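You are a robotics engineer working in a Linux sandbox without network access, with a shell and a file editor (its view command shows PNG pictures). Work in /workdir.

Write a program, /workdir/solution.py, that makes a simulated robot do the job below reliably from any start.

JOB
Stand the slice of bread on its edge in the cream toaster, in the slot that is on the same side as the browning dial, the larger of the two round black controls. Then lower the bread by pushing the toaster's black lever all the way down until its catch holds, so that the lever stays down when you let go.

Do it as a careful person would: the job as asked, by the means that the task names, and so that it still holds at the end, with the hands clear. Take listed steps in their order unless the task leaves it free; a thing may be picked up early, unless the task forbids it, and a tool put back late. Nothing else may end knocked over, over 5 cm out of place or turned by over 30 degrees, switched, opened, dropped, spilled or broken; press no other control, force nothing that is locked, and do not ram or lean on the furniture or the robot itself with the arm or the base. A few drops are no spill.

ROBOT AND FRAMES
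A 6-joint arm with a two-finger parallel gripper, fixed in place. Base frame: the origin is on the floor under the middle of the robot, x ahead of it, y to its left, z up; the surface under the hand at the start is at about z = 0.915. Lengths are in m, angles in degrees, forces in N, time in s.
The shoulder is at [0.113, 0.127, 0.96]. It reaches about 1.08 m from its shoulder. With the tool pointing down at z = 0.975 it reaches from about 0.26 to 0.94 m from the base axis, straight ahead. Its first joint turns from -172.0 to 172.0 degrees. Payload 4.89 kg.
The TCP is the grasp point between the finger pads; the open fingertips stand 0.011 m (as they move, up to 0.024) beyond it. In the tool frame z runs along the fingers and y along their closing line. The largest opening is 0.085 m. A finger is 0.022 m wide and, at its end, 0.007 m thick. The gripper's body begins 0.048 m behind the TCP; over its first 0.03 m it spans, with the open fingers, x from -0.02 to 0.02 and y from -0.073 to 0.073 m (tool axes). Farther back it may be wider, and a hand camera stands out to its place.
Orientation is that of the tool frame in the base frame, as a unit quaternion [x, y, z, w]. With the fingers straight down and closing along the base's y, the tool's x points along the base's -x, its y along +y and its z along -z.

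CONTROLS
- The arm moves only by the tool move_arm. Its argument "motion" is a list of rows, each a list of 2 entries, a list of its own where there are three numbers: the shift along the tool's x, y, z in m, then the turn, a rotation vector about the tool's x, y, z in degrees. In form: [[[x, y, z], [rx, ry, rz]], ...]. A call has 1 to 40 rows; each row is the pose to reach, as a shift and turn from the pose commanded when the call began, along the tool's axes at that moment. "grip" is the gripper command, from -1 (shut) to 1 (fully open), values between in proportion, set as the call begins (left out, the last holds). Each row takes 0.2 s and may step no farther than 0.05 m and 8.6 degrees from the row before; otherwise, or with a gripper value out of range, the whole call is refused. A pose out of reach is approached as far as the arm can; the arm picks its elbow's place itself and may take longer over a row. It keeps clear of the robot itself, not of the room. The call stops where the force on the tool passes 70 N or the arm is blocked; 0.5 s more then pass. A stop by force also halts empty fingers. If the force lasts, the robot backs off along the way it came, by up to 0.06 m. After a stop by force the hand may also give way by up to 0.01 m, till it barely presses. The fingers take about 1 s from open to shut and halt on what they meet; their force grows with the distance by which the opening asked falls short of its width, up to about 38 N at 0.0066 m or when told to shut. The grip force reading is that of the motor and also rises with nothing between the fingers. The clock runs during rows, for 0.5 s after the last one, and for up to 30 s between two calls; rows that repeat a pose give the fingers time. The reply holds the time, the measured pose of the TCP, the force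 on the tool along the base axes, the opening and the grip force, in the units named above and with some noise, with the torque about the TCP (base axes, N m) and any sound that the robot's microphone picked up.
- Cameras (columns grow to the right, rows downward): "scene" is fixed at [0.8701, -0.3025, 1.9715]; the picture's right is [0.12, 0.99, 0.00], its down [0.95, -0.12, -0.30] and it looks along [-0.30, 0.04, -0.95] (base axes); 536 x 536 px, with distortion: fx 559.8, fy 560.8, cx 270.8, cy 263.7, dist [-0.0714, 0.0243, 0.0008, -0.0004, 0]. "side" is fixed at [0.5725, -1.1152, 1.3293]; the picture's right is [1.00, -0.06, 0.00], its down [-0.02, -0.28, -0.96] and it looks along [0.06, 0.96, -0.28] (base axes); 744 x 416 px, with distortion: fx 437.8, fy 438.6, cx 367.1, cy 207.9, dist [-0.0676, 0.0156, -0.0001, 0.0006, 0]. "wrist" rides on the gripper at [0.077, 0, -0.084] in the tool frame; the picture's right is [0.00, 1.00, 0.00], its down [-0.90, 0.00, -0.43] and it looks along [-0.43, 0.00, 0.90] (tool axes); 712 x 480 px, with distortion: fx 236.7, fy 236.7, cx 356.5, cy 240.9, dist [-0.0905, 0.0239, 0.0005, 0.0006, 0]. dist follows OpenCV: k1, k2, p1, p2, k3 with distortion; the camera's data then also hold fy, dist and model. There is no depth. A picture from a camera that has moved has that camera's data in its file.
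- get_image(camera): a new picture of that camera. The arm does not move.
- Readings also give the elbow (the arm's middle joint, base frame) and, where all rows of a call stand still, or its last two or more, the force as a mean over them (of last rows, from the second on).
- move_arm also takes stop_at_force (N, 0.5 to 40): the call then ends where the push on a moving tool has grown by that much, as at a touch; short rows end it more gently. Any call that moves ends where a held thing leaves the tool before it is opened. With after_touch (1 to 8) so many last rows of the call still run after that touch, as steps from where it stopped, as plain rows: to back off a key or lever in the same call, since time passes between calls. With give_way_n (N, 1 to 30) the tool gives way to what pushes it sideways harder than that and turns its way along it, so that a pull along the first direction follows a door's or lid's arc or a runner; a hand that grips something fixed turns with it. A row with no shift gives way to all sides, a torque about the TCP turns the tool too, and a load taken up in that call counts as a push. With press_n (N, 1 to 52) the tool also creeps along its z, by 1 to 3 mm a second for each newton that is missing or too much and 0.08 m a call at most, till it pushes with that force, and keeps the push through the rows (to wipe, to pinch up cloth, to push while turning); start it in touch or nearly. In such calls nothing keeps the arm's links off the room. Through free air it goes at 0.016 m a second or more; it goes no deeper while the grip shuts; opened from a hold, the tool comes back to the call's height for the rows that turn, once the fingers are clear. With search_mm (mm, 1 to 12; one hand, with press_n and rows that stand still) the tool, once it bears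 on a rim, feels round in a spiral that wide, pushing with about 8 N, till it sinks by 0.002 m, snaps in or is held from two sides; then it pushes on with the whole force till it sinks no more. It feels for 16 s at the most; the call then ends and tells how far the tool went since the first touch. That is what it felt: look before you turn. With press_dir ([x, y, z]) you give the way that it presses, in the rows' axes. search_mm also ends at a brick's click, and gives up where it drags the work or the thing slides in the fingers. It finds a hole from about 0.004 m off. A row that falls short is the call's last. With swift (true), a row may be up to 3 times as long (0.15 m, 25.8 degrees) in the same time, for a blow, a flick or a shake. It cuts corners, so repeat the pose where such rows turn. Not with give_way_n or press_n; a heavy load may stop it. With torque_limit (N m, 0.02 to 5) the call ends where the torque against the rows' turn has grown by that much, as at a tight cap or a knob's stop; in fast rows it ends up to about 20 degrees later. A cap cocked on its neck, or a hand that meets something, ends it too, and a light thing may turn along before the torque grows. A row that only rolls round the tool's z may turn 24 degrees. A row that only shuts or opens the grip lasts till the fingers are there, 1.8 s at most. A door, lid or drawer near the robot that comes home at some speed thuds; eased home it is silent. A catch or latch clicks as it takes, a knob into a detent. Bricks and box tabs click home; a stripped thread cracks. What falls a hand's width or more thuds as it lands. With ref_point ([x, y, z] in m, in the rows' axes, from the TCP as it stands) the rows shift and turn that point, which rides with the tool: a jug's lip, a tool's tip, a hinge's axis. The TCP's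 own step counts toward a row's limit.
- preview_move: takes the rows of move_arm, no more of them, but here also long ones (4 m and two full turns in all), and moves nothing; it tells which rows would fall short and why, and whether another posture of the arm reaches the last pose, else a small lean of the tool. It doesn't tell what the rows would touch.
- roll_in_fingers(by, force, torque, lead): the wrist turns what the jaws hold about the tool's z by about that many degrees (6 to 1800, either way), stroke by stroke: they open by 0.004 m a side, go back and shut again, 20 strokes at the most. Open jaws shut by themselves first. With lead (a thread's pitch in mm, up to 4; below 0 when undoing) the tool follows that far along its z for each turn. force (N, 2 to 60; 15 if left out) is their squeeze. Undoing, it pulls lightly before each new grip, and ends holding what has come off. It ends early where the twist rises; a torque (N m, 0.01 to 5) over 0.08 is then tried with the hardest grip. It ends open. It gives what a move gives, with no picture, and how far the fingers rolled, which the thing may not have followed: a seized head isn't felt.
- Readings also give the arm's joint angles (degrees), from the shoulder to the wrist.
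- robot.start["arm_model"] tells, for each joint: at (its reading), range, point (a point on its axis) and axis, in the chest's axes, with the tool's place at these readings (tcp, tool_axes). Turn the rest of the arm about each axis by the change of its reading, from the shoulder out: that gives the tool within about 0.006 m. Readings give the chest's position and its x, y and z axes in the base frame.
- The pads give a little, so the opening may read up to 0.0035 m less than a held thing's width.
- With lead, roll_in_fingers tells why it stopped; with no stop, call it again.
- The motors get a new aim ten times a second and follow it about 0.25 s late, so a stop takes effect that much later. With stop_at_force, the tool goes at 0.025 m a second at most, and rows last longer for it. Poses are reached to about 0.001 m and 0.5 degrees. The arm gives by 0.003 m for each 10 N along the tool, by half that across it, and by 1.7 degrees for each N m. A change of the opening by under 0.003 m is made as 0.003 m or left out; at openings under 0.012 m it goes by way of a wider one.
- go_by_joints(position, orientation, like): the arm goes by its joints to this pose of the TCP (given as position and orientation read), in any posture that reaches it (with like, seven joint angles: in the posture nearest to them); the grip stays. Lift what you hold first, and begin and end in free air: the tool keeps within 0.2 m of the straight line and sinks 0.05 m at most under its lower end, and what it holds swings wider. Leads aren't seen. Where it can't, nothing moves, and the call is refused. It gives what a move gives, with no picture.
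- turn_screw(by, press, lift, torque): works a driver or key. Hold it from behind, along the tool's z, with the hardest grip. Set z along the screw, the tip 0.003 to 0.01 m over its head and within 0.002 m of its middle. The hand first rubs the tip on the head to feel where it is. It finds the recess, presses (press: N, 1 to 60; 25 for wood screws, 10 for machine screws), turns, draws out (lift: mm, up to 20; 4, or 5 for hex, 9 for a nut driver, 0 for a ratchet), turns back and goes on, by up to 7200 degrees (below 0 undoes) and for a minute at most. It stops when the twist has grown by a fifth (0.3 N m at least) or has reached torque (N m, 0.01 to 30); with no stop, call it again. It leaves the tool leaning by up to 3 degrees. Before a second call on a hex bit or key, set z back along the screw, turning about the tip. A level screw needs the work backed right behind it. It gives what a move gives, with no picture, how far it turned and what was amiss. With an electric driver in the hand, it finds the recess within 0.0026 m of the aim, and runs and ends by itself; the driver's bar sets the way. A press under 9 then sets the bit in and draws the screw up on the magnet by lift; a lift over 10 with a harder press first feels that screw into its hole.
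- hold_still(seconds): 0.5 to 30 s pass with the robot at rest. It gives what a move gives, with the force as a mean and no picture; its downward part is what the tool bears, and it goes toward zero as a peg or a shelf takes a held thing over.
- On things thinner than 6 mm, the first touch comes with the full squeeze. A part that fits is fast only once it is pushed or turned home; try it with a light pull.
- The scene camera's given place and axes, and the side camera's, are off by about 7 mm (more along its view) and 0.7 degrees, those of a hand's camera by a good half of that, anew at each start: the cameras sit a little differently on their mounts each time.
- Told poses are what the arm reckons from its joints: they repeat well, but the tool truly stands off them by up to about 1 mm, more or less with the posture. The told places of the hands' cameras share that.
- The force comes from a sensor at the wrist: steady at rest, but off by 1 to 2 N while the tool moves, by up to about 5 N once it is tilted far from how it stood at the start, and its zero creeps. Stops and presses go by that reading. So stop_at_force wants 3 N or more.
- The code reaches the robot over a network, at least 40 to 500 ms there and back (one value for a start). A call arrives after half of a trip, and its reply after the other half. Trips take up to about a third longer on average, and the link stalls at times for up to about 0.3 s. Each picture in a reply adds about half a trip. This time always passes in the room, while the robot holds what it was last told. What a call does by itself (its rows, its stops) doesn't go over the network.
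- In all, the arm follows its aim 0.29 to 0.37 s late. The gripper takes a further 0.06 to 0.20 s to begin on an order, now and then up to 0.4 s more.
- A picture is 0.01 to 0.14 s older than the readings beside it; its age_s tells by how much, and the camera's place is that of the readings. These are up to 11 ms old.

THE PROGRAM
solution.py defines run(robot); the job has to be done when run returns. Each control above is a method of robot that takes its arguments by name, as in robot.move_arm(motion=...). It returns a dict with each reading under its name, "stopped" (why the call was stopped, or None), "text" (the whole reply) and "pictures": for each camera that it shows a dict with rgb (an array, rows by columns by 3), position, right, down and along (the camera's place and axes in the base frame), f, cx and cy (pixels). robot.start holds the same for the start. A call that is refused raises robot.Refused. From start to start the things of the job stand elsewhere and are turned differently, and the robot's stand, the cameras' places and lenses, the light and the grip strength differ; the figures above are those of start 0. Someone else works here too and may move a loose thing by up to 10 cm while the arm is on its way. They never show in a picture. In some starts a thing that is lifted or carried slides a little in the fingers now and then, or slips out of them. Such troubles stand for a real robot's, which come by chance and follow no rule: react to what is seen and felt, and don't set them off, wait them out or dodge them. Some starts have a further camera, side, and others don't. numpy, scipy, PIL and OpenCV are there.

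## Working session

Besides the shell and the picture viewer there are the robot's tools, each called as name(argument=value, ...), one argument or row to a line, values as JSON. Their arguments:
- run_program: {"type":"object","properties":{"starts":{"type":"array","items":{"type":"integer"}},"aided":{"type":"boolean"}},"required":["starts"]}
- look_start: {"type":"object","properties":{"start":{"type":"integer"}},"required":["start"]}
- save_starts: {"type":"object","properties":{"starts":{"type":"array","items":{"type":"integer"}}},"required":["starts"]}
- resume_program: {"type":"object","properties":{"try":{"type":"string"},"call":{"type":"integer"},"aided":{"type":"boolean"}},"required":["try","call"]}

Start 0 reads:
t: 0.0
position: [0.3888, 0.0085, 1.285]
orientation: [0.003, 1.0, 0.001, 0.0]
contact_force: [0.0, 0.0, 0.0]
torque: [0.0, 0.0, 0.0]
finger_gap: 0.0851
gripper_force: 0.1
joint angles: [-22.7, -21.1, 0.0, 85.3, 64.2, 89.9, -22.4]
elbow: [-0.078, 0.0652, 1.3571]
chest position: [0.0001, 0.0001, 0.9599]
chest axes: [[1.0, 0.0, 0.0], [0.0, 1.0, 0.0], [0.0, 0.0, 1.0]]
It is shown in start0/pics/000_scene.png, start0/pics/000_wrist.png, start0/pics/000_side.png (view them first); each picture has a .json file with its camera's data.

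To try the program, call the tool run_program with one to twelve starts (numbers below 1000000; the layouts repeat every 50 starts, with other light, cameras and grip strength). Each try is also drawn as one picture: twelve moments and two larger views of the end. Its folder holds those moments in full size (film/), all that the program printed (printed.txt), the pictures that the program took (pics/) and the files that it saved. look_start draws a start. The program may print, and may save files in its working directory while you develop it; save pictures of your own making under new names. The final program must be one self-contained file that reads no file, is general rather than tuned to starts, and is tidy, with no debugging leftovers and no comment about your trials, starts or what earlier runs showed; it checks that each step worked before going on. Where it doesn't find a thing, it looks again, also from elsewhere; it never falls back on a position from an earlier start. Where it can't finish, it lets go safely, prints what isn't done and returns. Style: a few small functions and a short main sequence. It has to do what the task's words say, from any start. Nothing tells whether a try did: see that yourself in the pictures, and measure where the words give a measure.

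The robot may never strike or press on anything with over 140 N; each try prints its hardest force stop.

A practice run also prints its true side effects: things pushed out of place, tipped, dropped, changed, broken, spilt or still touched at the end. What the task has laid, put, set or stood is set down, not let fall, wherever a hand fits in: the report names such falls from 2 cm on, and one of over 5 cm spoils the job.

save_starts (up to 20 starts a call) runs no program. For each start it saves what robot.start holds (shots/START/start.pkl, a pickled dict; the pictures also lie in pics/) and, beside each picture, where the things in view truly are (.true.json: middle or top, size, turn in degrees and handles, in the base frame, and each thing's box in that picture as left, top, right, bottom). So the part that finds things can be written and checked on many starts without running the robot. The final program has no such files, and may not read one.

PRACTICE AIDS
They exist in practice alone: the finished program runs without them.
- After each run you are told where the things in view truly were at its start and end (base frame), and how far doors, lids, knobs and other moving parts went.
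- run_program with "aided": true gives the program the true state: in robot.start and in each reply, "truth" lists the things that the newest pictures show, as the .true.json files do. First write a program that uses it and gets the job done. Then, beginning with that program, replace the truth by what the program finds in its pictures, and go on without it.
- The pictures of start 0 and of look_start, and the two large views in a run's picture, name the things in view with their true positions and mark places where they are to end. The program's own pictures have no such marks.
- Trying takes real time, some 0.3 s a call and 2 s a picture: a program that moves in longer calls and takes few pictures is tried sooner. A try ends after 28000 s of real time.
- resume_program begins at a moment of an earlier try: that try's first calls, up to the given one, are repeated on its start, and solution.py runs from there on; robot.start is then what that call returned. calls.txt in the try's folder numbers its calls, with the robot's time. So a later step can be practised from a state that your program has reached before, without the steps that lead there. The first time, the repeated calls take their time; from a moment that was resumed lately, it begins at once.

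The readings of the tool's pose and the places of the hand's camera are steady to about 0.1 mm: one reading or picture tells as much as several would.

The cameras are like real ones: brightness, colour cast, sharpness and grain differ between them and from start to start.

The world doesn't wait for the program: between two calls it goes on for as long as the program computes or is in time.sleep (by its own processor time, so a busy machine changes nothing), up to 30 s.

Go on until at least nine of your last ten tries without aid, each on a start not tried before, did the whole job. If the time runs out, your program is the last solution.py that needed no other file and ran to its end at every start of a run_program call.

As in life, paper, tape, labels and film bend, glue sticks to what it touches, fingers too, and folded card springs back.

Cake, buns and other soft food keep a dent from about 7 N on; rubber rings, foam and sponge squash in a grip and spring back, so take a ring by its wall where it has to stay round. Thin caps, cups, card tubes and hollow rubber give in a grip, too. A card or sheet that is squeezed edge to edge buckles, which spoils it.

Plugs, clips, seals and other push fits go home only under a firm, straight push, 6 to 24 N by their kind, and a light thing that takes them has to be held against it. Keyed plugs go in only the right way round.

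```bash
cd /workdir; ls -laR . | head -50; for f in start0/pics/*.json; do echo $f; cat $f; echo; done
```

```text
.:
total 16
drwxr-xr-x  4 agent agent 4096 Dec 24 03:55 .
drwxr-xr-x 22 root  root  4096 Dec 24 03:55 ..
drwxr-xr-x  2 agent agent 4096 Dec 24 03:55 pics
drwxr-xr-x  3 agent agent 4096 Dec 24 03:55 start0

./pics:
total 8
drwxr-xr-x 2 agent agent 4096 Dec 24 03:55 .
drwxr-xr-x 4 agent agent 4096 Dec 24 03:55 ..

./start0:
total 12
drwxr-xr-x 3 agent agent 4096 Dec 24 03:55 .
drwxr-xr-x 4 agent agent 4096 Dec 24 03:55 ..
drwxr-xr-x 2 agent agent 4096 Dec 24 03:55 pics

./start0/pics:
total 1140
drwxr-xr-x 2 agent agent   4096 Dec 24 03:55 .
drwxr-xr-x 3 agent agent   4096 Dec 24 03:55 ..
-rw-r--r-- 1 agent agent    276 Jan  1  1970 000_scene.json
-rw-r--r-- 1 agent agent 373088 Jan  1  1970 000_scene.png
-rw-r--r-- 1 agent agent    278 Jan  1  1970 000_side.json
-rw-r--r-- 1 agent agent 357932 Jan  1  1970 000_side.png
-rw-r--r-- 1 agent agent    273 Jan  1  1970 000_wrist.json
-rw-r--r-- 1 agent agent 405711 Jan  1  1970 000_wrist.png
start0/pics/000_scene.json
{"position": [0.8701, -0.3025, 1.9715], "right": [0.1247, 0.9922, 0.0], "down": [0.9462, -0.1189, -0.301], "along": [-0.2987, 0.0375, -0.9536], "f": 559.8, "cx": 270.8, "cy": 263.7, "fy": 560.8, "dist": [-0.0714, 0.0243, 0.0008, -0.0004, 0], "model": "radial", "age_s": 0.098}
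start0/pics/000_side.json
{"position": [0.5725, -1.1152, 1.3293], "right": [0.9983, -0.0588, 0.0], "down": [-0.0167, -0.2836, -0.9588], "along": [0.0564, 0.9571, -0.2841], "f": 437.8, "cx": 367.1, "cy": 207.9, "fy": 438.6, "dist": [-0.0676, 0.0156, -0.0001, 0.0006, 0], "model": "radial", "age_s": 0.099}
start0/pics/000_wrist.json
{"position": [0.3112, 0.0084, 1.3697], "right": [0.0055, 1.0, 0.002], "down": [0.9024, -0.0059, 0.4308], "along": [0.4308, -0.0005, -0.9024], "f": 236.7, "cx": 356.5, "cy": 240.9, "fy": 236.7, "dist": [-0.0905, 0.0239, 0.0005, 0.0006, 0], "model": "radial", "age_s": 0.018}
```

View /workdir/start0/pics/000_scene.png

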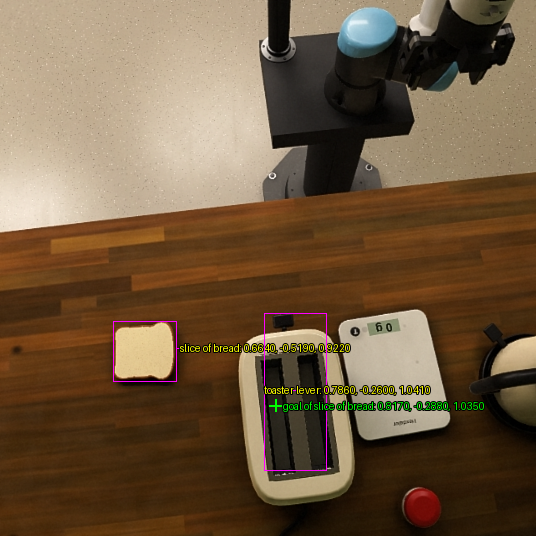

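View /workdir/start0/pics/000_wrist.png

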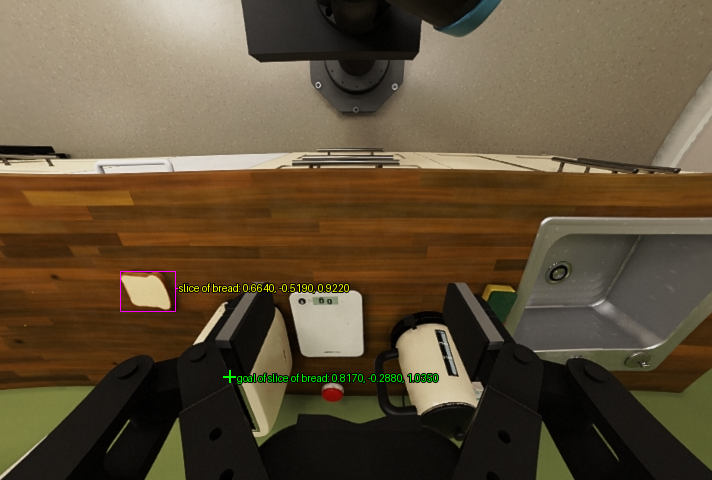

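View /workdir/start0/pics/000_side.png

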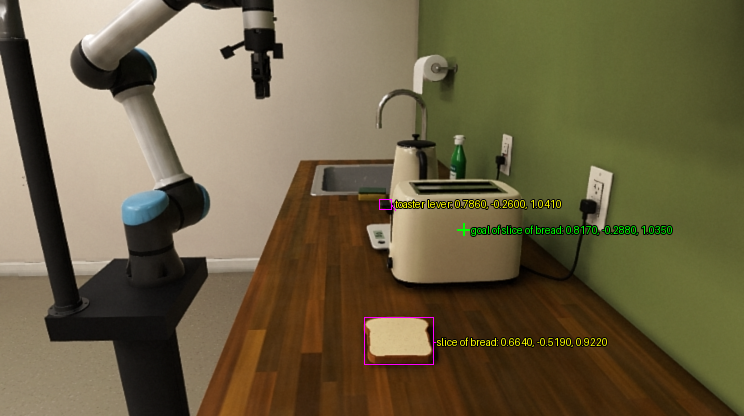

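save_starts(
  starts=[0,1,2,3,4,5,6,7,8,9,10,11,12,13,14,15,16,17,18,19],
)

```text
shots/0: start.pkl, pics/000_scene.true.json, pics/000_wrist.true.json, pics/000_side.true.json
shots/1: start.pkl, pics/000_scene.true.json, pics/000_wrist.true.json, pics/000_side.true.json
shots/2: start.pkl, pics/000_scene.true.json, pics/000_wrist.true.json, pics/000_side.true.json
shots/3: start.pkl, pics/000_scene.true.json, pics/000_wrist.true.json, pics/000_side.true.json
shots/4: start.pkl, pics/000_scene.true.json, pics/000_wrist.true.json, pics/000_side.true.json
shots/5: start.pkl, pics/000_scene.true.json, pics/000_wrist.true.json, pics/000_side.true.json
shots/6: start.pkl, pics/000_scene.true.json, pics/000_wrist.true.json, pics/000_side.true.json
shots/7: start.pkl, pics/000_scene.true.json, pics/000_wrist.true.json, pics/000_side.true.json
shots/8: start.pkl, pics/000_scene.true.json, pics/000_wrist.true.json, pics/000_side.true.json
shots/9: start.pkl, pics/000_scene.true.json, pics/000_wrist.true.json, pics/000_side.true.json
shots/10: start.pkl, pics/000_scene.true.json, pics/000_wrist.true.json, pics/000_side.true.json
shots/11: start.pkl, pics/000_scene.true.json, pics/000_wrist.true.json, pics/000_side.true.json
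shots/12: start.pkl, pics/000_scene.true.json, pics/000_wrist.true.json, pics/000_side.true.json
shots/13: start.pkl, pics/000_scene.true.json, pics/000_wrist.true.json, pics/000_side.true.json
shots/14: start.pkl, pics/000_scene.true.json, pics/000_wrist.true.json, pics/000_side.true.json
shots/15: start.pkl, pics/000_scene.true.json, pics/000_wrist.true.json, pics/000_side.true.json
shots/16: start.pkl, pics/000_scene.true.json, pics/000_wrist.true.json, pics/000_side.true.json
shots/17: start.pkl, pics/000_scene.true.json, pics/000_wrist.true.json, pics/000_side.true.json
shots/18: start.pkl, pics/000_scene.true.json, pics/000_wrist.true.json, pics/000_side.true.json
shots/19: start.pkl, pics/000_scene.true.json, pics/000_wrist.true.json, pics/000_side.true.json
```

```bash
cd /workdir; ls -R shots | head -40; nproc; free -g; python3 -c "import cv2,scipy,numpy;print(cv2.__version__,scipy.__version__,numpy.__version__)"; pip list 2>/dev/null
```

```text
shots:
0
1
10
11
12
13
14
15
16
17
18
19
2
3
4
5
6
7
8
9

shots/0:
pics
start.pkl

shots/0/pics:
000_scene.json
000_scene.png
000_scene.true.json
000_side.json
000_side.png
000_side.true.json
000_wrist.json
000_wrist.png
000_wrist.true.json

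shots/1:
pics
start.pkl
2
               total        used        free      shared  buff/cache   available
Mem:               3           0           3           0           0           3
Swap:              0           0           0
4.12.0 1.16.1 2.3.5
```

save_starts(
  starts=[20,21,22,23,24,25,26,27,28,29],
)

```text
shots/20: start.pkl, pics/000_scene.true.json, pics/000_wrist.true.json
shots/21: start.pkl, pics/000_scene.true.json, pics/000_wrist.true.json, pics/000_side.true.json
shots/22: start.pkl, pics/000_scene.true.json, pics/000_wrist.true.json, pics/000_side.true.json
shots/23: start.pkl, pics/000_scene.true.json, pics/000_wrist.true.json, pics/000_side.true.json
shots/24: start.pkl, pics/000_scene.true.json, pics/000_wrist.true.json, pics/000_side.true.json
shots/25: start.pkl, pics/000_scene.true.json, pics/000_wrist.true.json, pics/000_side.true.json
shots/26: start.pkl, pics/000_scene.true.json, pics/000_wrist.true.json, pics/000_side.true.json
shots/27: start.pkl, pics/000_scene.true.json, pics/000_wrist.true.json, pics/000_side.true.json
shots/28: start.pkl, pics/000_scene.true.json, pics/000_wrist.true.json, pics/000_side.true.json
shots/29: start.pkl, pics/000_scene.true.json, pics/000_wrist.true.json, pics/000_side.true.json
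```

```bash
cd /workdir; cat shots/0/pics/*.true.json; echo; python3 -c "
import pickle
d=pickle.load(open('shots/0/start.pkl','rb'))
for k,v in d.items():
    if k!='pictures': print(k,':',v)
for k,v in d['pictures'].items():
    print(k,{a:(b if a!='rgb' else b.shape) for a,b in v.items()})
"
cat > montage.py <<'E'
import sys,cv2,numpy as np
def montage(files,out,cols,w):
    ims=[]
    for f in files:
        im=cv2.imread(f) if isinstance(f,str) else f
        if im is None: continue
        im=cv2.resize(im,(w,int(im.shape[0]*w/im.shape[1])),interpolation=cv2.INTER_AREA if w<im.shape[1] else cv2.INTER_CUBIC)
        if isinstance(f,str): cv2.putText(im,f[-40:],(3,14),0,0.45,(0,255,255),1)
        ims.append(im)
    h=max(i.shape[0] for i in ims)
    rows=(len(ims)+cols-1)//cols
    M=np.zeros((rows*h,cols*w,3),np.uint8)
    for k,im in enumerate(ims):
        M[(k//cols)*h:(k//cols)*h+im.shape[0],(k%cols)*w:(k%cols+1)*w]=im
    cv2.imwrite(out,M)
if __name__=='__main__':
    montage(sys.argv[4:],sys.argv[1],int(sys.argv[2]),int(sys.argv[3]))
E
python3 montage.py m1.png 4 480 $(for i in $(seq 0 11); do echo shots/$i/pics/000_scene.png; done)
python3 montage.py m2.png 3 640 $(for i in $(seq 0 11); do echo shots/$i/pics/000_side.png; done)
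```

```text
{"time_s": 0.0, "things": [{"name": "slice of bread", "centre": [0.664, -0.519, 0.922], "corners": [[0.717, -0.476, 0.925], [0.62, -0.467, 0.922], [0.618, -0.57, 0.926], [0.707, -0.573, 0.925]], "top_z": 0.928, "box": [113, 321, 176, 381]}, {"name": "right toaster slot", "top": [0.817, -0.288, 1.035], "size": [0.159, 0.026], "yaw": 0.0}, {"name": "toaster lever", "centre": [0.786, -0.26, 1.041], "handles": [[0.667, -0.26, 1.078]], "moves": "slides", "axis": [0.0, 0.0, -1.0], "now": -0.0, "shut_open": [0.0, 0.076], "box": [264, 313, 326, 470]}]}{"time_s": 0.0, "things": [{"name": "slice of bread", "centre": [0.664, -0.519, 0.922], "corners": [[0.717, -0.476, 0.925], [0.62, -0.467, 0.922], [0.618, -0.57, 0.926], [0.707, -0.573, 0.925]], "top_z": 0.928, "box": [364, 317, 433, 364]}, {"name": "right toaster slot", "top": [0.817, -0.288, 1.035], "size": [0.159, 0.026], "yaw": 0.0}, {"name": "toaster lever", "centre": [0.786, -0.26, 1.041], "handles": [[0.667, -0.26, 1.078]], "moves": "slides", "axis": [0.0, 0.0, -1.0], "now": -0.0, "shut_open": [0.0, 0.076], "box": [379, 199, 391, 209]}]}{"time_s": 0.0, "things": [{"name": "slice of bread", "centre": [0.664, -0.519, 0.922], "corners": [[0.717, -0.476, 0.925], [0.62, -0.467, 0.922], [0.618, -0.57, 0.926], [0.707, -0.573, 0.925]], "top_z": 0.928, "box": [120, 271, 175, 311]}, {"name": "right toaster slot", "top": [0.817, -0.288, 1.035], "size": [0.159, 0.026], "yaw": 0.0}, {"name": "toaster lever", "centre": [0.786, -0.26, 1.041], "handles": [[0.667, -0.26, 1.078]], "moves": "slides", "axis": [0.0, 0.0, -1.0], "now": -0.0, "shut_open": [0.0, 0.076]}]}
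stopped : None
text : t: 0.0
position: [0.3888, 0.0085, 1.285]
orientation: [0.003, 1.0, 0.001, 0.0]
contact_force: [0.0, 0.0, 0.0]
torque: [0.0, 0.0, 0.0]
finger_gap: 0.0851
gripper_force: 0.1
joint angles: [-22.7, -21.1, 0.0, 85.3, 64.2, 89.9, -22.4]
elbow: [-0.078, 0.0652, 1.3571]
chest position: [0.0001, 0.0001, 0.9599]
chest axes: [[1.0, 0.0, 0.0], [0.0, 1.0, 0.0], [0.0, 0.0, 1.0]]
t : 0.0
position : [0.3888, 0.0085, 1.285]
orientation : [0.003, 1.0, 0.001, 0.0]
contact_force : [0.0, 0.0, 0.0]
torque : [0.0, 0.0, 0.0]
finger_gap : 0.0851
gripper_force : 0.1
joint angles : [-22.7, -21.1, 0.0, 85.3, 64.2, 89.9, -22.4]
elbow : [-0.078, 0.0652, 1.3571]
chest position : [0.0001, 0.0001, 0.9599]
chest axes : [[1.0, 0.0, 0.0], [0.0, 1.0, 0.0], [0.0, 0.0, 1.0]]
arm_model : {'at': [-22.69, -21.09, 0.0, 85.3, 64.17, 89.88, -22.4], 'range': [[-170.0, 170.0], [-95.0, 112.0], [0.0, 0.0], [2.0, 164.0], [-66.0, 273.0], [-170.0, 170.0], [-175.0, 175.0]], 'point': [[0.06, 0.0, 0.0], [0.1132, 0.1273, 0.0], [0.1132, 0.1273, 0.0], [-0.0784, 0.0654, 0.3965], [0.2473, -0.0707, 0.5671], [0.2963, 0.0465, 0.5671], [0.3885, 0.0081, 0.467]], 'axis': [[0.0, 0.0, 1.0], [0.3857, 0.9226, 0.0], [0.0, 0.0, 0.0], [0.3857, 0.9226, 0.0], [-0.3857, -0.9226, 0.0], [-0.9226, 0.3857, 0.0007], [0.0002, 0.0022, -1.0]], 'slides': [False, False, False, False, False, False, False], 'tcp': [0.3886, 0.0084, 0.325], 'tool_axes': [[-1.0, 0.005, -0.0002], [0.005, 1.0, 0.0022], [0.0002, 0.0022, -1.0]]}
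scene {'position': array([ 0.8701, -0.3025,  1.9715]), 'right': array([0.1247, 0.9922, 0.    ]), 'down': array([ 0.9462, -0.1189, -0.301 ]), 'along': array([-0.2987,  0.0375, -0.9536]), 'f': 559.8, 'cx': 270.8, 'cy': 263.7, 'fy': 560.8, 'dist': array([-0.0714,  0.0243,  0.0008, -0.0004,  0.    ]), 'model': 'radial', 'age_s': 0.098, 'rgb': (536, 536, 3)}
wrist {'position': array([0.3112, 0.0084, 1.3697]), 'right': array([0.0055, 1.    , 0.002 ]), 'down': array([ 0.9024, -0.0059,  0.4308]), 'along': array([ 4.308e-01, -5.000e-04, -9.024e-01]), 'f': 236.7, 'cx': 356.5, 'cy': 240.9, 'fy': 236.7, 'dist': array([-0.0905,  0.0239,  0.0005,  0.0006,  0.    ]), 'model': 'radial', 'age_s': 0.018, 'rgb': (480, 712, 3)}
side {'position': array([ 0.5725, -1.1152,  1.3293]), 'right': array([ 0.9983, -0.0588,  0.    ]), 'down': array([-0.0167, -0.2836, -0.9588]), 'along': array([ 0.0564,  0.9571, -0.2841]), 'f': 437.8, 'cx': 367.1, 'cy': 207.9, 'fy': 438.6, 'dist': array([-0.0676,  0.0156, -0.0001,  0.0006,  0.    ]), 'model': 'radial', 'age_s': 0.099, 'rgb': (416, 744, 3)}
```

View /workdir/m1.png

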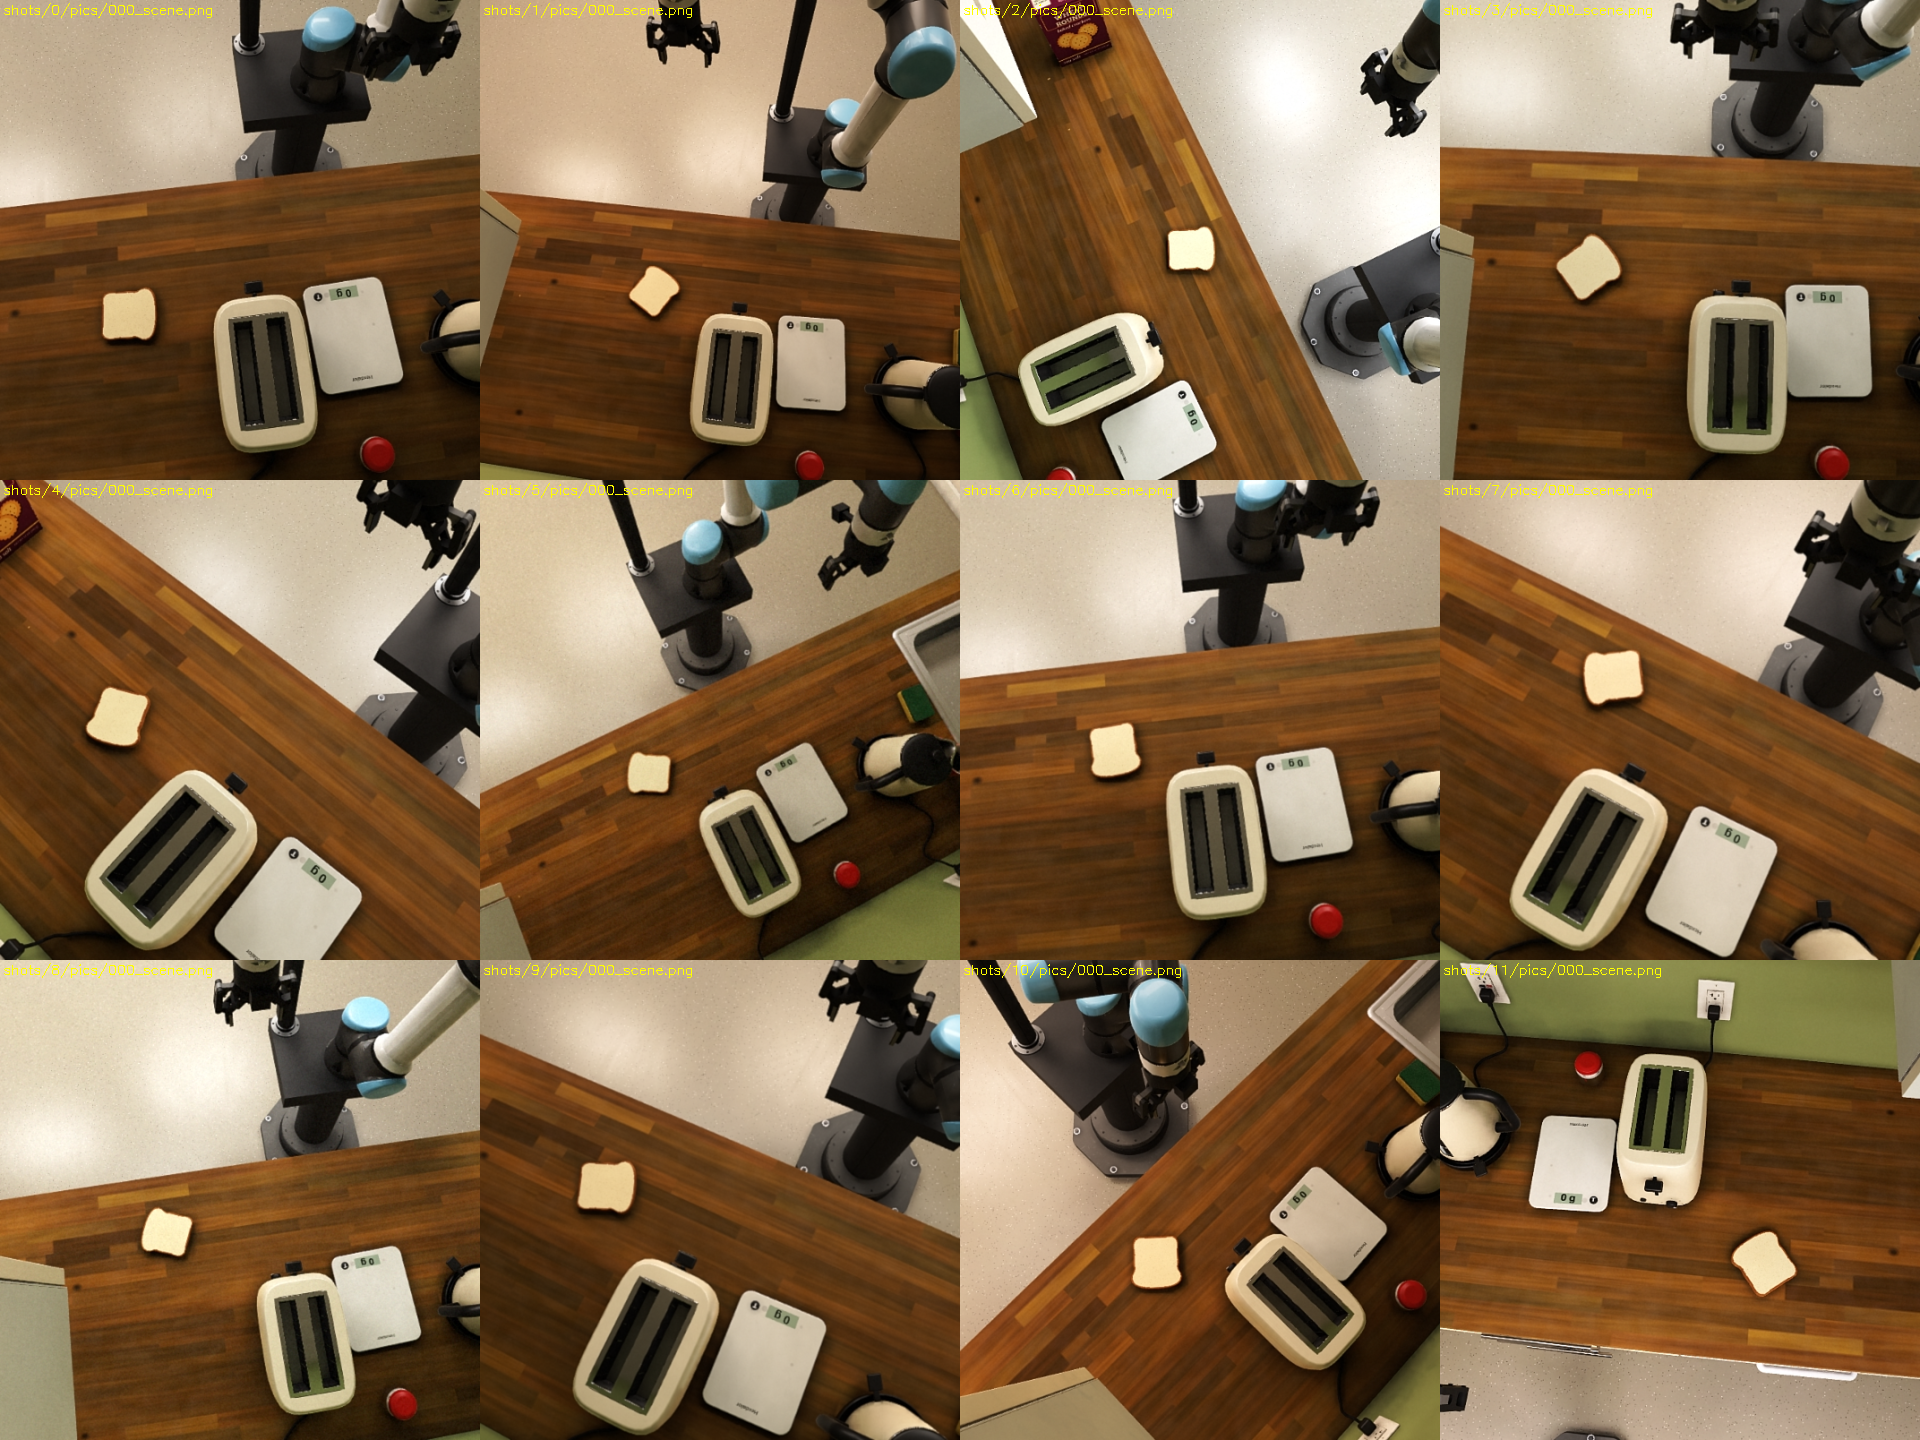

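View /workdir/m2.png

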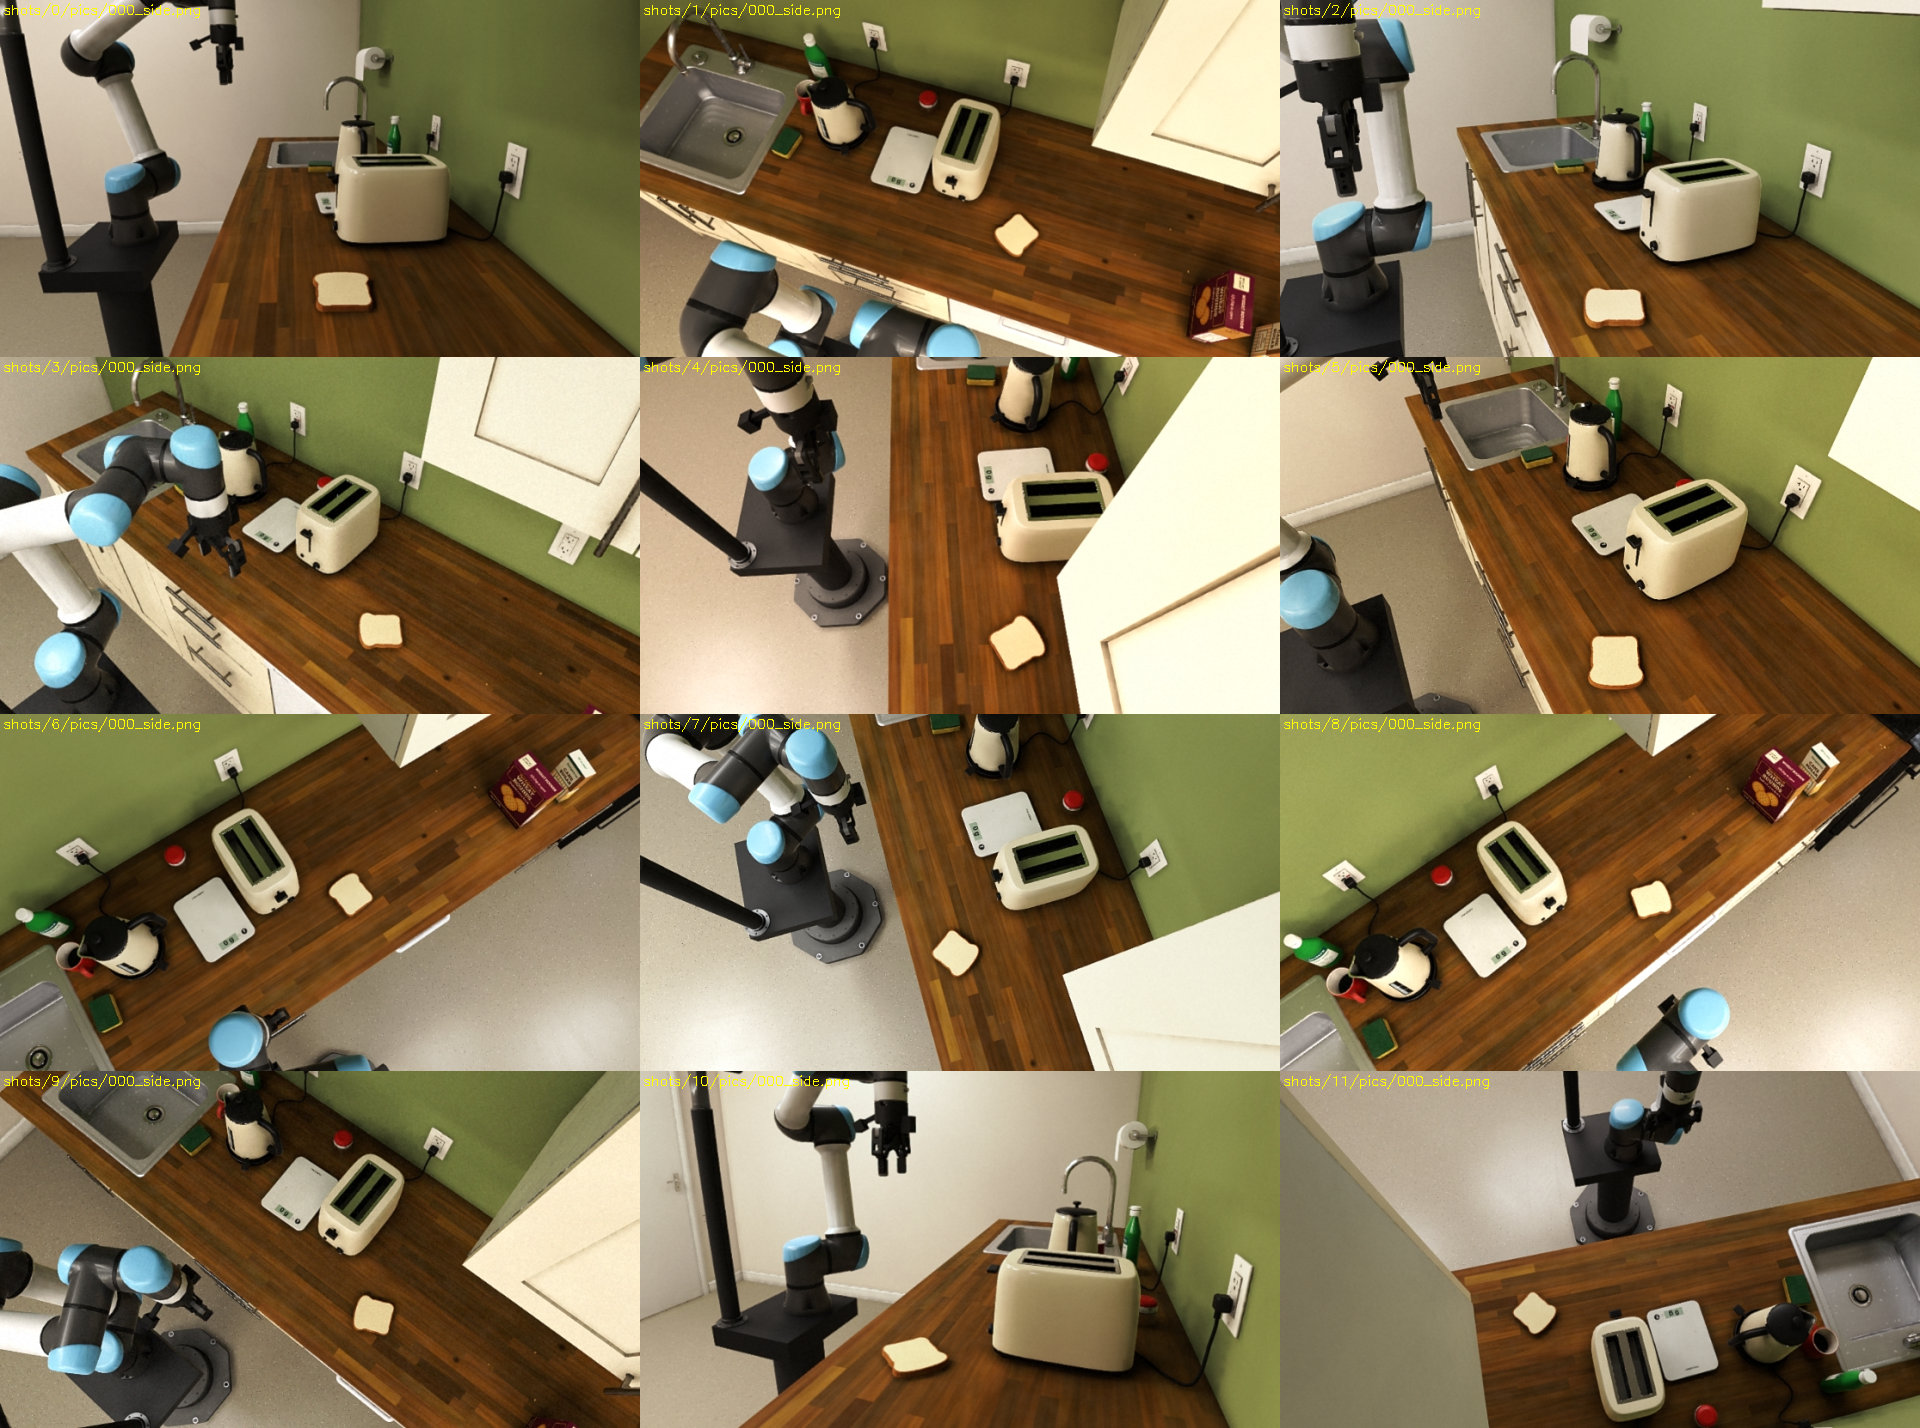

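```bash
cd /workdir; cat > summ.py <<'E'
import pickle,json,numpy as np,glob
np.set_printoptions(precision=3,suppress=True,linewidth=200)
for i in range(30):
    d=pickle.load(open(f'shots/{i}/start.pkl','rb'))
    th={}
    for f in glob.glob(f'shots/{i}/pics/*.true.json'):
        for t in json.load(open(f))['things']: th[t['name']]=t
    b=th['slice of bread']; c=np.array(b['corners'])
    sl=[v for k,v in th.items() if 'slot' in k][0]
    L=th['toaster lever']
    print(i,'tcp',d['position'],d['orientation'],'chest',d['chest position'][2],'| bread',b['centre'],b['top_z'],np.linalg.norm(c-np.roll(c,1,0),axis=1),'|',sl['name'][:5],sl['top'],sl['size'],sl['yaw'],'| lever',L['handles'],L['shut_open'][1], list(th) if len(th)!=3 else '')
    print('    ',{k:(v['rgb'].shape[:2],v['f']) for k,v in d['pictures'].items()}, d['joint angles'])
E
python3 summ.py
```

```text
0 tcp [0.3888, 0.0085, 1.285] [0.003, 1.0, 0.001, 0.0] chest 0.9599 | bread [0.664, -0.519, 0.922] 0.928 [0.098 0.097 0.103 0.089] | right [0.817, -0.288, 1.035] [0.159, 0.026] 0.0 | lever [[0.667, -0.26, 1.078]] 0.076 
     {'scene': ((536, 536), 559.8), 'wrist': ((480, 712), 236.7), 'side': ((416, 744), 437.8)} [-22.7, -21.1, 0.0, 85.3, 64.2, 89.9, -22.4]
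1 tcp [0.1955, -0.4324, 1.2986] [0.0, 1.0, -0.001, -0.001] chest 0.96 | bread [0.625, -0.485, 0.922] 0.928 [0.089 0.097 0.097 0.103] | right [0.817, -0.288, 1.035] [0.159, 0.026] 0.0 | lever [[0.667, -0.26, 1.078]] 0.076 
     {'scene': ((536, 536), 429.4), 'wrist': ((480, 712), 236.7), 'side': ((416, 744), 529.5)} [-89.8, -3.7, 0.0, 70.2, 66.6, 90.1, -89.7]
2 tcp [0.1681, -0.453, 1.2617] [0.0, 1.0, 0.001, 0.0] chest 0.9599 | bread [0.569, -0.422, 0.922] 0.928 [0.089 0.096 0.097 0.103] | right [0.867, -0.288, 1.035] [0.159, 0.026] 0.0 | lever [[0.717, -0.26, 1.078]] 0.076 
     {'scene': ((536, 536), 507.1), 'wrist': ((480, 712), 236.7), 'side': ((416, 744), 529.5)} [-93.3, -3.6, 0.0, 75.9, 72.2, 90.0, -93.3]
3 tcp [0.3906, -0.269, 1.2743] [0.0, 1.0, 0.0, 0.0] chest 0.9603 | bread [0.684, -0.507, 0.922] 0.928 [0.089 0.097 0.098 0.102] | right [0.867, -0.238, 1.035] [0.159, 0.026] 0.0 | lever [[0.717, -0.21, 1.078]] 0.076 
     {'scene': ((536, 536), 556.2), 'wrist': ((480, 712), 236.7), 'side': ((416, 744), 529.5)} [-57.5, -8.5, 0.0, 78.2, 69.7, 90.0, -57.4]
4 tcp [0.3219, -0.2167, 1.3188] [0.001, 1.0, 0.0, 0.0] chest 0.9599 | bread [0.697, -0.499, 0.922] 0.928 [0.096 0.098 0.103 0.089] | right [0.817, -0.238, 1.035] [0.159, 0.026] 0.0 | lever [[0.667, -0.21, 1.078]] 0.076 
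     {'scene': ((536, 536), 574.5), 'wrist': ((480, 712), 236.7), 'side': ((416, 744), 451.2)} [-62.8, -17.5, 0.0, 77.6, 60.1, 90.0, -62.7]
5 tcp [0.4452, 0.1649, 1.2659] [0.001, 1.0, -0.001, 0.001] chest 0.96 | bread [0.586, -0.41, 0.922] 0.928 [0.102 0.089 0.097 0.098] | right [0.867, -0.288, 1.035] [0.159, 0.026] 0.0 | lever [[0.717, -0.26, 1.078]] 0.076 ['slice of bread', 'right toaster slot', 'toaster lever', 'kettle lid', 'kettle switch']
     {'scene': ((536, 536), 441.9), 'wrist': ((480, 712), 236.7), 'side': ((416, 744), 464.1)} [4.6, -9.9, 0.0, 80.6, 70.8, 90.1, 4.7]
6 tcp [0.4397, 0.0015, 1.3025] [0.0, 1.0, 0.0, 0.0] chest 0.9601 | bread [0.649, -0.405, 0.922] 0.928 [0.097 0.098 0.103 0.089] | right [0.867, -0.238, 1.035] [0.159, 0.026] 0.0 | lever [[0.717, -0.21, 1.078]] 0.076 
     {'scene': ((536, 536), 522.6), 'wrist': ((480, 712), 236.7), 'side': ((416, 744), 529.5)} [-20.4, -13.2, 0.0, 77.4, 64.1, 90.0, -20.4]
7 tcp [0.3552, -0.1576, 1.3072] [-0.001, 1.0, 0.001, 0.0] chest 0.9601 | bread [0.51, -0.461, 0.922] 0.928 [0.098 0.102 0.089 0.097] | right [0.817, -0.338, 1.035] [0.159, 0.026] 0.0 | lever [[0.667, -0.31, 1.078]] 0.076 
     {'scene': ((536, 536), 590.3), 'wrist': ((480, 712), 236.7), 'side': ((416, 744), 529.5)} [-51.8, -18.9, 0.0, 80.4, 61.4, 89.9, -51.9]
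8 tcp [0.2165, -0.3226, 1.2701] [0.0, 1.0, 0.0, 0.0] chest 0.9598 | bread [0.532, -0.583, 0.922] 0.928 [0.102 0.089 0.097 0.098] | right [0.817, -0.338, 1.035] [0.159, 0.026] 0.0 | lever [[0.667, -0.31, 1.078]] 0.076 
     {'scene': ((536, 536), 479.1), 'wrist': ((480, 712), 236.7), 'side': ((416, 744), 529.5)} [-86.1, -17.9, 0.0, 85.8, 67.9, 90.0, -86.1]
9 tcp [0.3352, -0.1956, 1.2939] [0.0, 1.0, 0.0, 0.0] chest 0.96 | bread [0.635, -0.541, 0.922] 0.928 [0.089 0.097 0.098 0.103] | right [0.867, -0.338, 1.035] [0.159, 0.026] 0.0 | lever [[0.717, -0.31, 1.078]] 0.076 
     {'scene': ((536, 536), 584.7), 'wrist': ((480, 712), 236.7), 'side': ((416, 744), 529.5)} [-58.8, -19.3, 0.0, 82.8, 63.5, 90.0, -58.8]
10 tcp [0.4551, -0.1323, 1.259] [-0.001, 1.0, -0.001, 0.0] chest 0.96 | bread [0.599, -0.346, 0.922] 0.928 [0.097 0.103 0.089 0.096] | right [0.867, -0.238, 1.035] [0.159, 0.026] 0.0 | lever [[0.717, -0.21, 1.078]] 0.076 ['slice of bread', 'right toaster slot', 'toaster lever', 'toaster cancel button', 'toaster browning dial', 'kitchen scale tare button']
     {'scene': ((536, 536), 667.3), 'wrist': ((480, 712), 236.7), 'side': ((416, 744), 462.3)} [-37.2, -10.5, 0.0, 82.2, 71.7, 90.1, -37.3]
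11 tcp [0.3883, 0.01, 1.3372] [0.0, 1.0, 0.0, -0.001] chest 0.96 | bread [0.68, -0.442, 0.922] 0.928 [0.096 0.098 0.103 0.09 ] | right [0.917, -0.238, 1.035] [0.159, 0.026] 0.0 | lever [[0.767, -0.21, 1.078]] 0.076 
     {'scene': ((536, 536), 587.0), 'wrist': ((480, 712), 236.7), 'side': ((416, 744), 529.5)} [-22.2, -17.5, 0.0, 74.4, 56.8, 90.1, -22.2]
12 tcp [0.3881, 0.0014, 1.3285] [0.0, 1.0, 0.0, 0.0] chest 0.9601 | bread [0.562, -0.408, 0.922] 0.928 [0.097 0.098 0.102 0.089] | right [0.817, -0.288, 1.035] [0.159, 0.026] 0.0 | lever [[0.667, -0.26, 1.078]] 0.076 
     {'scene': ((536, 536), 620.8), 'wrist': ((480, 712), 236.7), 'side': ((416, 744), 529.5)} [-23.9, -18.3, 0.0, 76.4, 58.1, 90.0, -23.9]
13 tcp [0.3789, -0.2458, 1.283] [0.001, 1.0, 0.0, -0.001] chest 0.96 | bread [0.608, -0.41, 0.922] 0.928 [0.098 0.098 0.103 0.089] | right [0.817, -0.238, 1.035] [0.159, 0.026] 0.0 | lever [[0.667, -0.21, 1.078]] 0.076 ['slice of bread', 'right toaster slot', 'toaster lever', 'toaster browning dial']
     {'scene': ((536, 536), 582.6), 'wrist': ((480, 712), 236.7), 'side': ((416, 744), 529.5)} [-57.0, -11.2, 0.0, 79.0, 67.7, 90.1, -56.9]
14 tcp [0.3219, -0.3415, 1.3101] [0.0, 1.0, 0.0, 0.0] chest 0.9601 | bread [0.648, -0.498, 0.922] 0.928 [0.09  0.096 0.098 0.102] | right [0.817, -0.288, 1.035] [0.159, 0.026] 0.0 | lever [[0.667, -0.26, 1.078]] 0.076 
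     {'scene': ((536, 536), 478.0), 'wrist': ((480, 712), 236.7), 'side': ((416, 744), 529.5)} [-70.6, -6.0, 0.0, 70.4, 64.4, 90.0, -70.7]
15 tcp [0.3762, 0.0964, 1.3033] [-0.002, 1.0, 0.0, 0.0] chest 0.96 | bread [0.652, -0.577, 0.922] 0.928 [0.097 0.098 0.103 0.089] | right [0.917, -0.338, 1.035] [0.159, 0.026] 0.0 | lever [[0.767, -0.31, 1.078]] 0.076 
     {'scene': ((536, 536), 667.3), 'wrist': ((480, 712), 236.7), 'side': ((416, 744), 425.4)} [-6.9, -19.7, 0.0, 81.5, 61.8, 90.0, -7.2]
16 tcp [0.4433, -0.1693, 1.2659] [0.001, 1.0, 0.001, 0.0] chest 0.9599 | bread [0.807, -0.588, 0.922] 0.928 [0.102 0.089 0.098 0.099] | right [0.917, -0.338, 1.035] [0.159, 0.026] 0.0 | lever [[0.767, -0.31, 1.078]] 0.076 
     {'scene': ((536, 536), 530.7), 'wrist': ((480, 712), 236.7), 'side': ((416, 744), 529.5)} [-42.5, -9.9, 0.0, 80.6, 70.7, 89.9, -42.4]
17 tcp [0.1584, -0.4467, 1.2376] [0.0, 1.0, 0.001, 0.0] chest 0.9599 | bread [0.701, -0.548, 0.922] 0.928 [0.097 0.103 0.089 0.098] | right [0.817, -0.288, 1.035] [0.159, 0.026] 0.0 | lever [[0.667, -0.26, 1.078]] 0.076 
     {'scene': ((536, 536), 439.3), 'wrist': ((480, 712), 236.7), 'side': ((416, 744), 529.5)} [-94.6, -5.7, 0.0, 81.4, 75.6, 90.0, -94.6]
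18 tcp [0.1863, -0.4159, 1.2377] [-0.001, 1.0, 0.0, 0.002] chest 0.9599 | bread [0.658, -0.482, 0.922] 0.928 [0.089 0.101 0.093 0.102] | right [0.867, -0.338, 1.035] [0.159, 0.026] 0.0 | lever [[0.717, -0.31, 1.078]] 0.076 
     {'scene': ((536, 536), 438.6), 'wrist': ((480, 712), 236.7), 'side': ((416, 744), 529.5)} [-91.1, -8.9, 0.0, 84.1, 75.2, 89.8, -91.2]
19 tcp [0.39, -0.2707, 1.2729] [-0.001, 1.0, 0.0, 0.0] chest 0.96 | bread [0.602, -0.532, 0.922] 0.928 [0.09  0.096 0.098 0.102] | right [0.817, -0.288, 1.035] [0.159, 0.026] 0.0 | lever [[0.667, -0.26, 1.078]] 0.076 ['slice of bread', 'right toaster slot', 'toaster lever', 'toaster browning dial', 'toaster cancel button']
     {'scene': ((536, 536), 625.5), 'wrist': ((480, 712), 236.7), 'side': ((416, 744), 529.5)} [-57.6, -8.5, 0.0, 78.4, 69.9, 90.0, -57.7]
20 tcp [0.2253, -0.3171, 1.3041] [0.003, 1.0, -0.001, 0.002] chest 0.9601 | bread [0.598, -0.555, 0.922] 0.928 [0.089 0.097 0.097 0.102] | right [0.817, -0.288, 1.035] [0.159, 0.026] 0.0 | lever [[0.667, -0.26, 1.078]] 0.076 
     {'scene': ((536, 536), 449.2), 'wrist': ((480, 712), 236.7)} [-84.6, -16.2, 0.0, 79.2, 63.1, 89.8, -84.3]
21 tcp [0.2339, -0.3094, 1.3442] [0.0, 1.0, 0.0, 0.0] chest 0.9601 | bread [0.564, -0.557, 0.922] 0.928 [0.103 0.089 0.097 0.098] | right [0.867, -0.288, 1.035] [0.159, 0.026] 0.0 | lever [[0.717, -0.26, 1.078]] 0.076 
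     {'scene': ((536, 536), 439.3), 'wrist': ((480, 712), 236.7), 'side': ((416, 744), 529.5)} [-82.8, -13.7, 0.0, 70.7, 57.1, 90.0, -82.8]Traceback (most recent call last):
  File "/workdir/summ.py", line 9, in <module>
    sl=[v for k,v in th.items() if 'slot' in k][0]
       ~~~~~~~~~~~~~~~~~~~~~~~~~~~~~~~~~~~~~~~~^^^
IndexError: list index out of range
```

```bash
cd /workdir; python3 montage.py m1.png 3 640 $(for i in $(seq 0 11); do echo shots/$i/pics/000_wrist.png; done)
```

```text
(no output)
```

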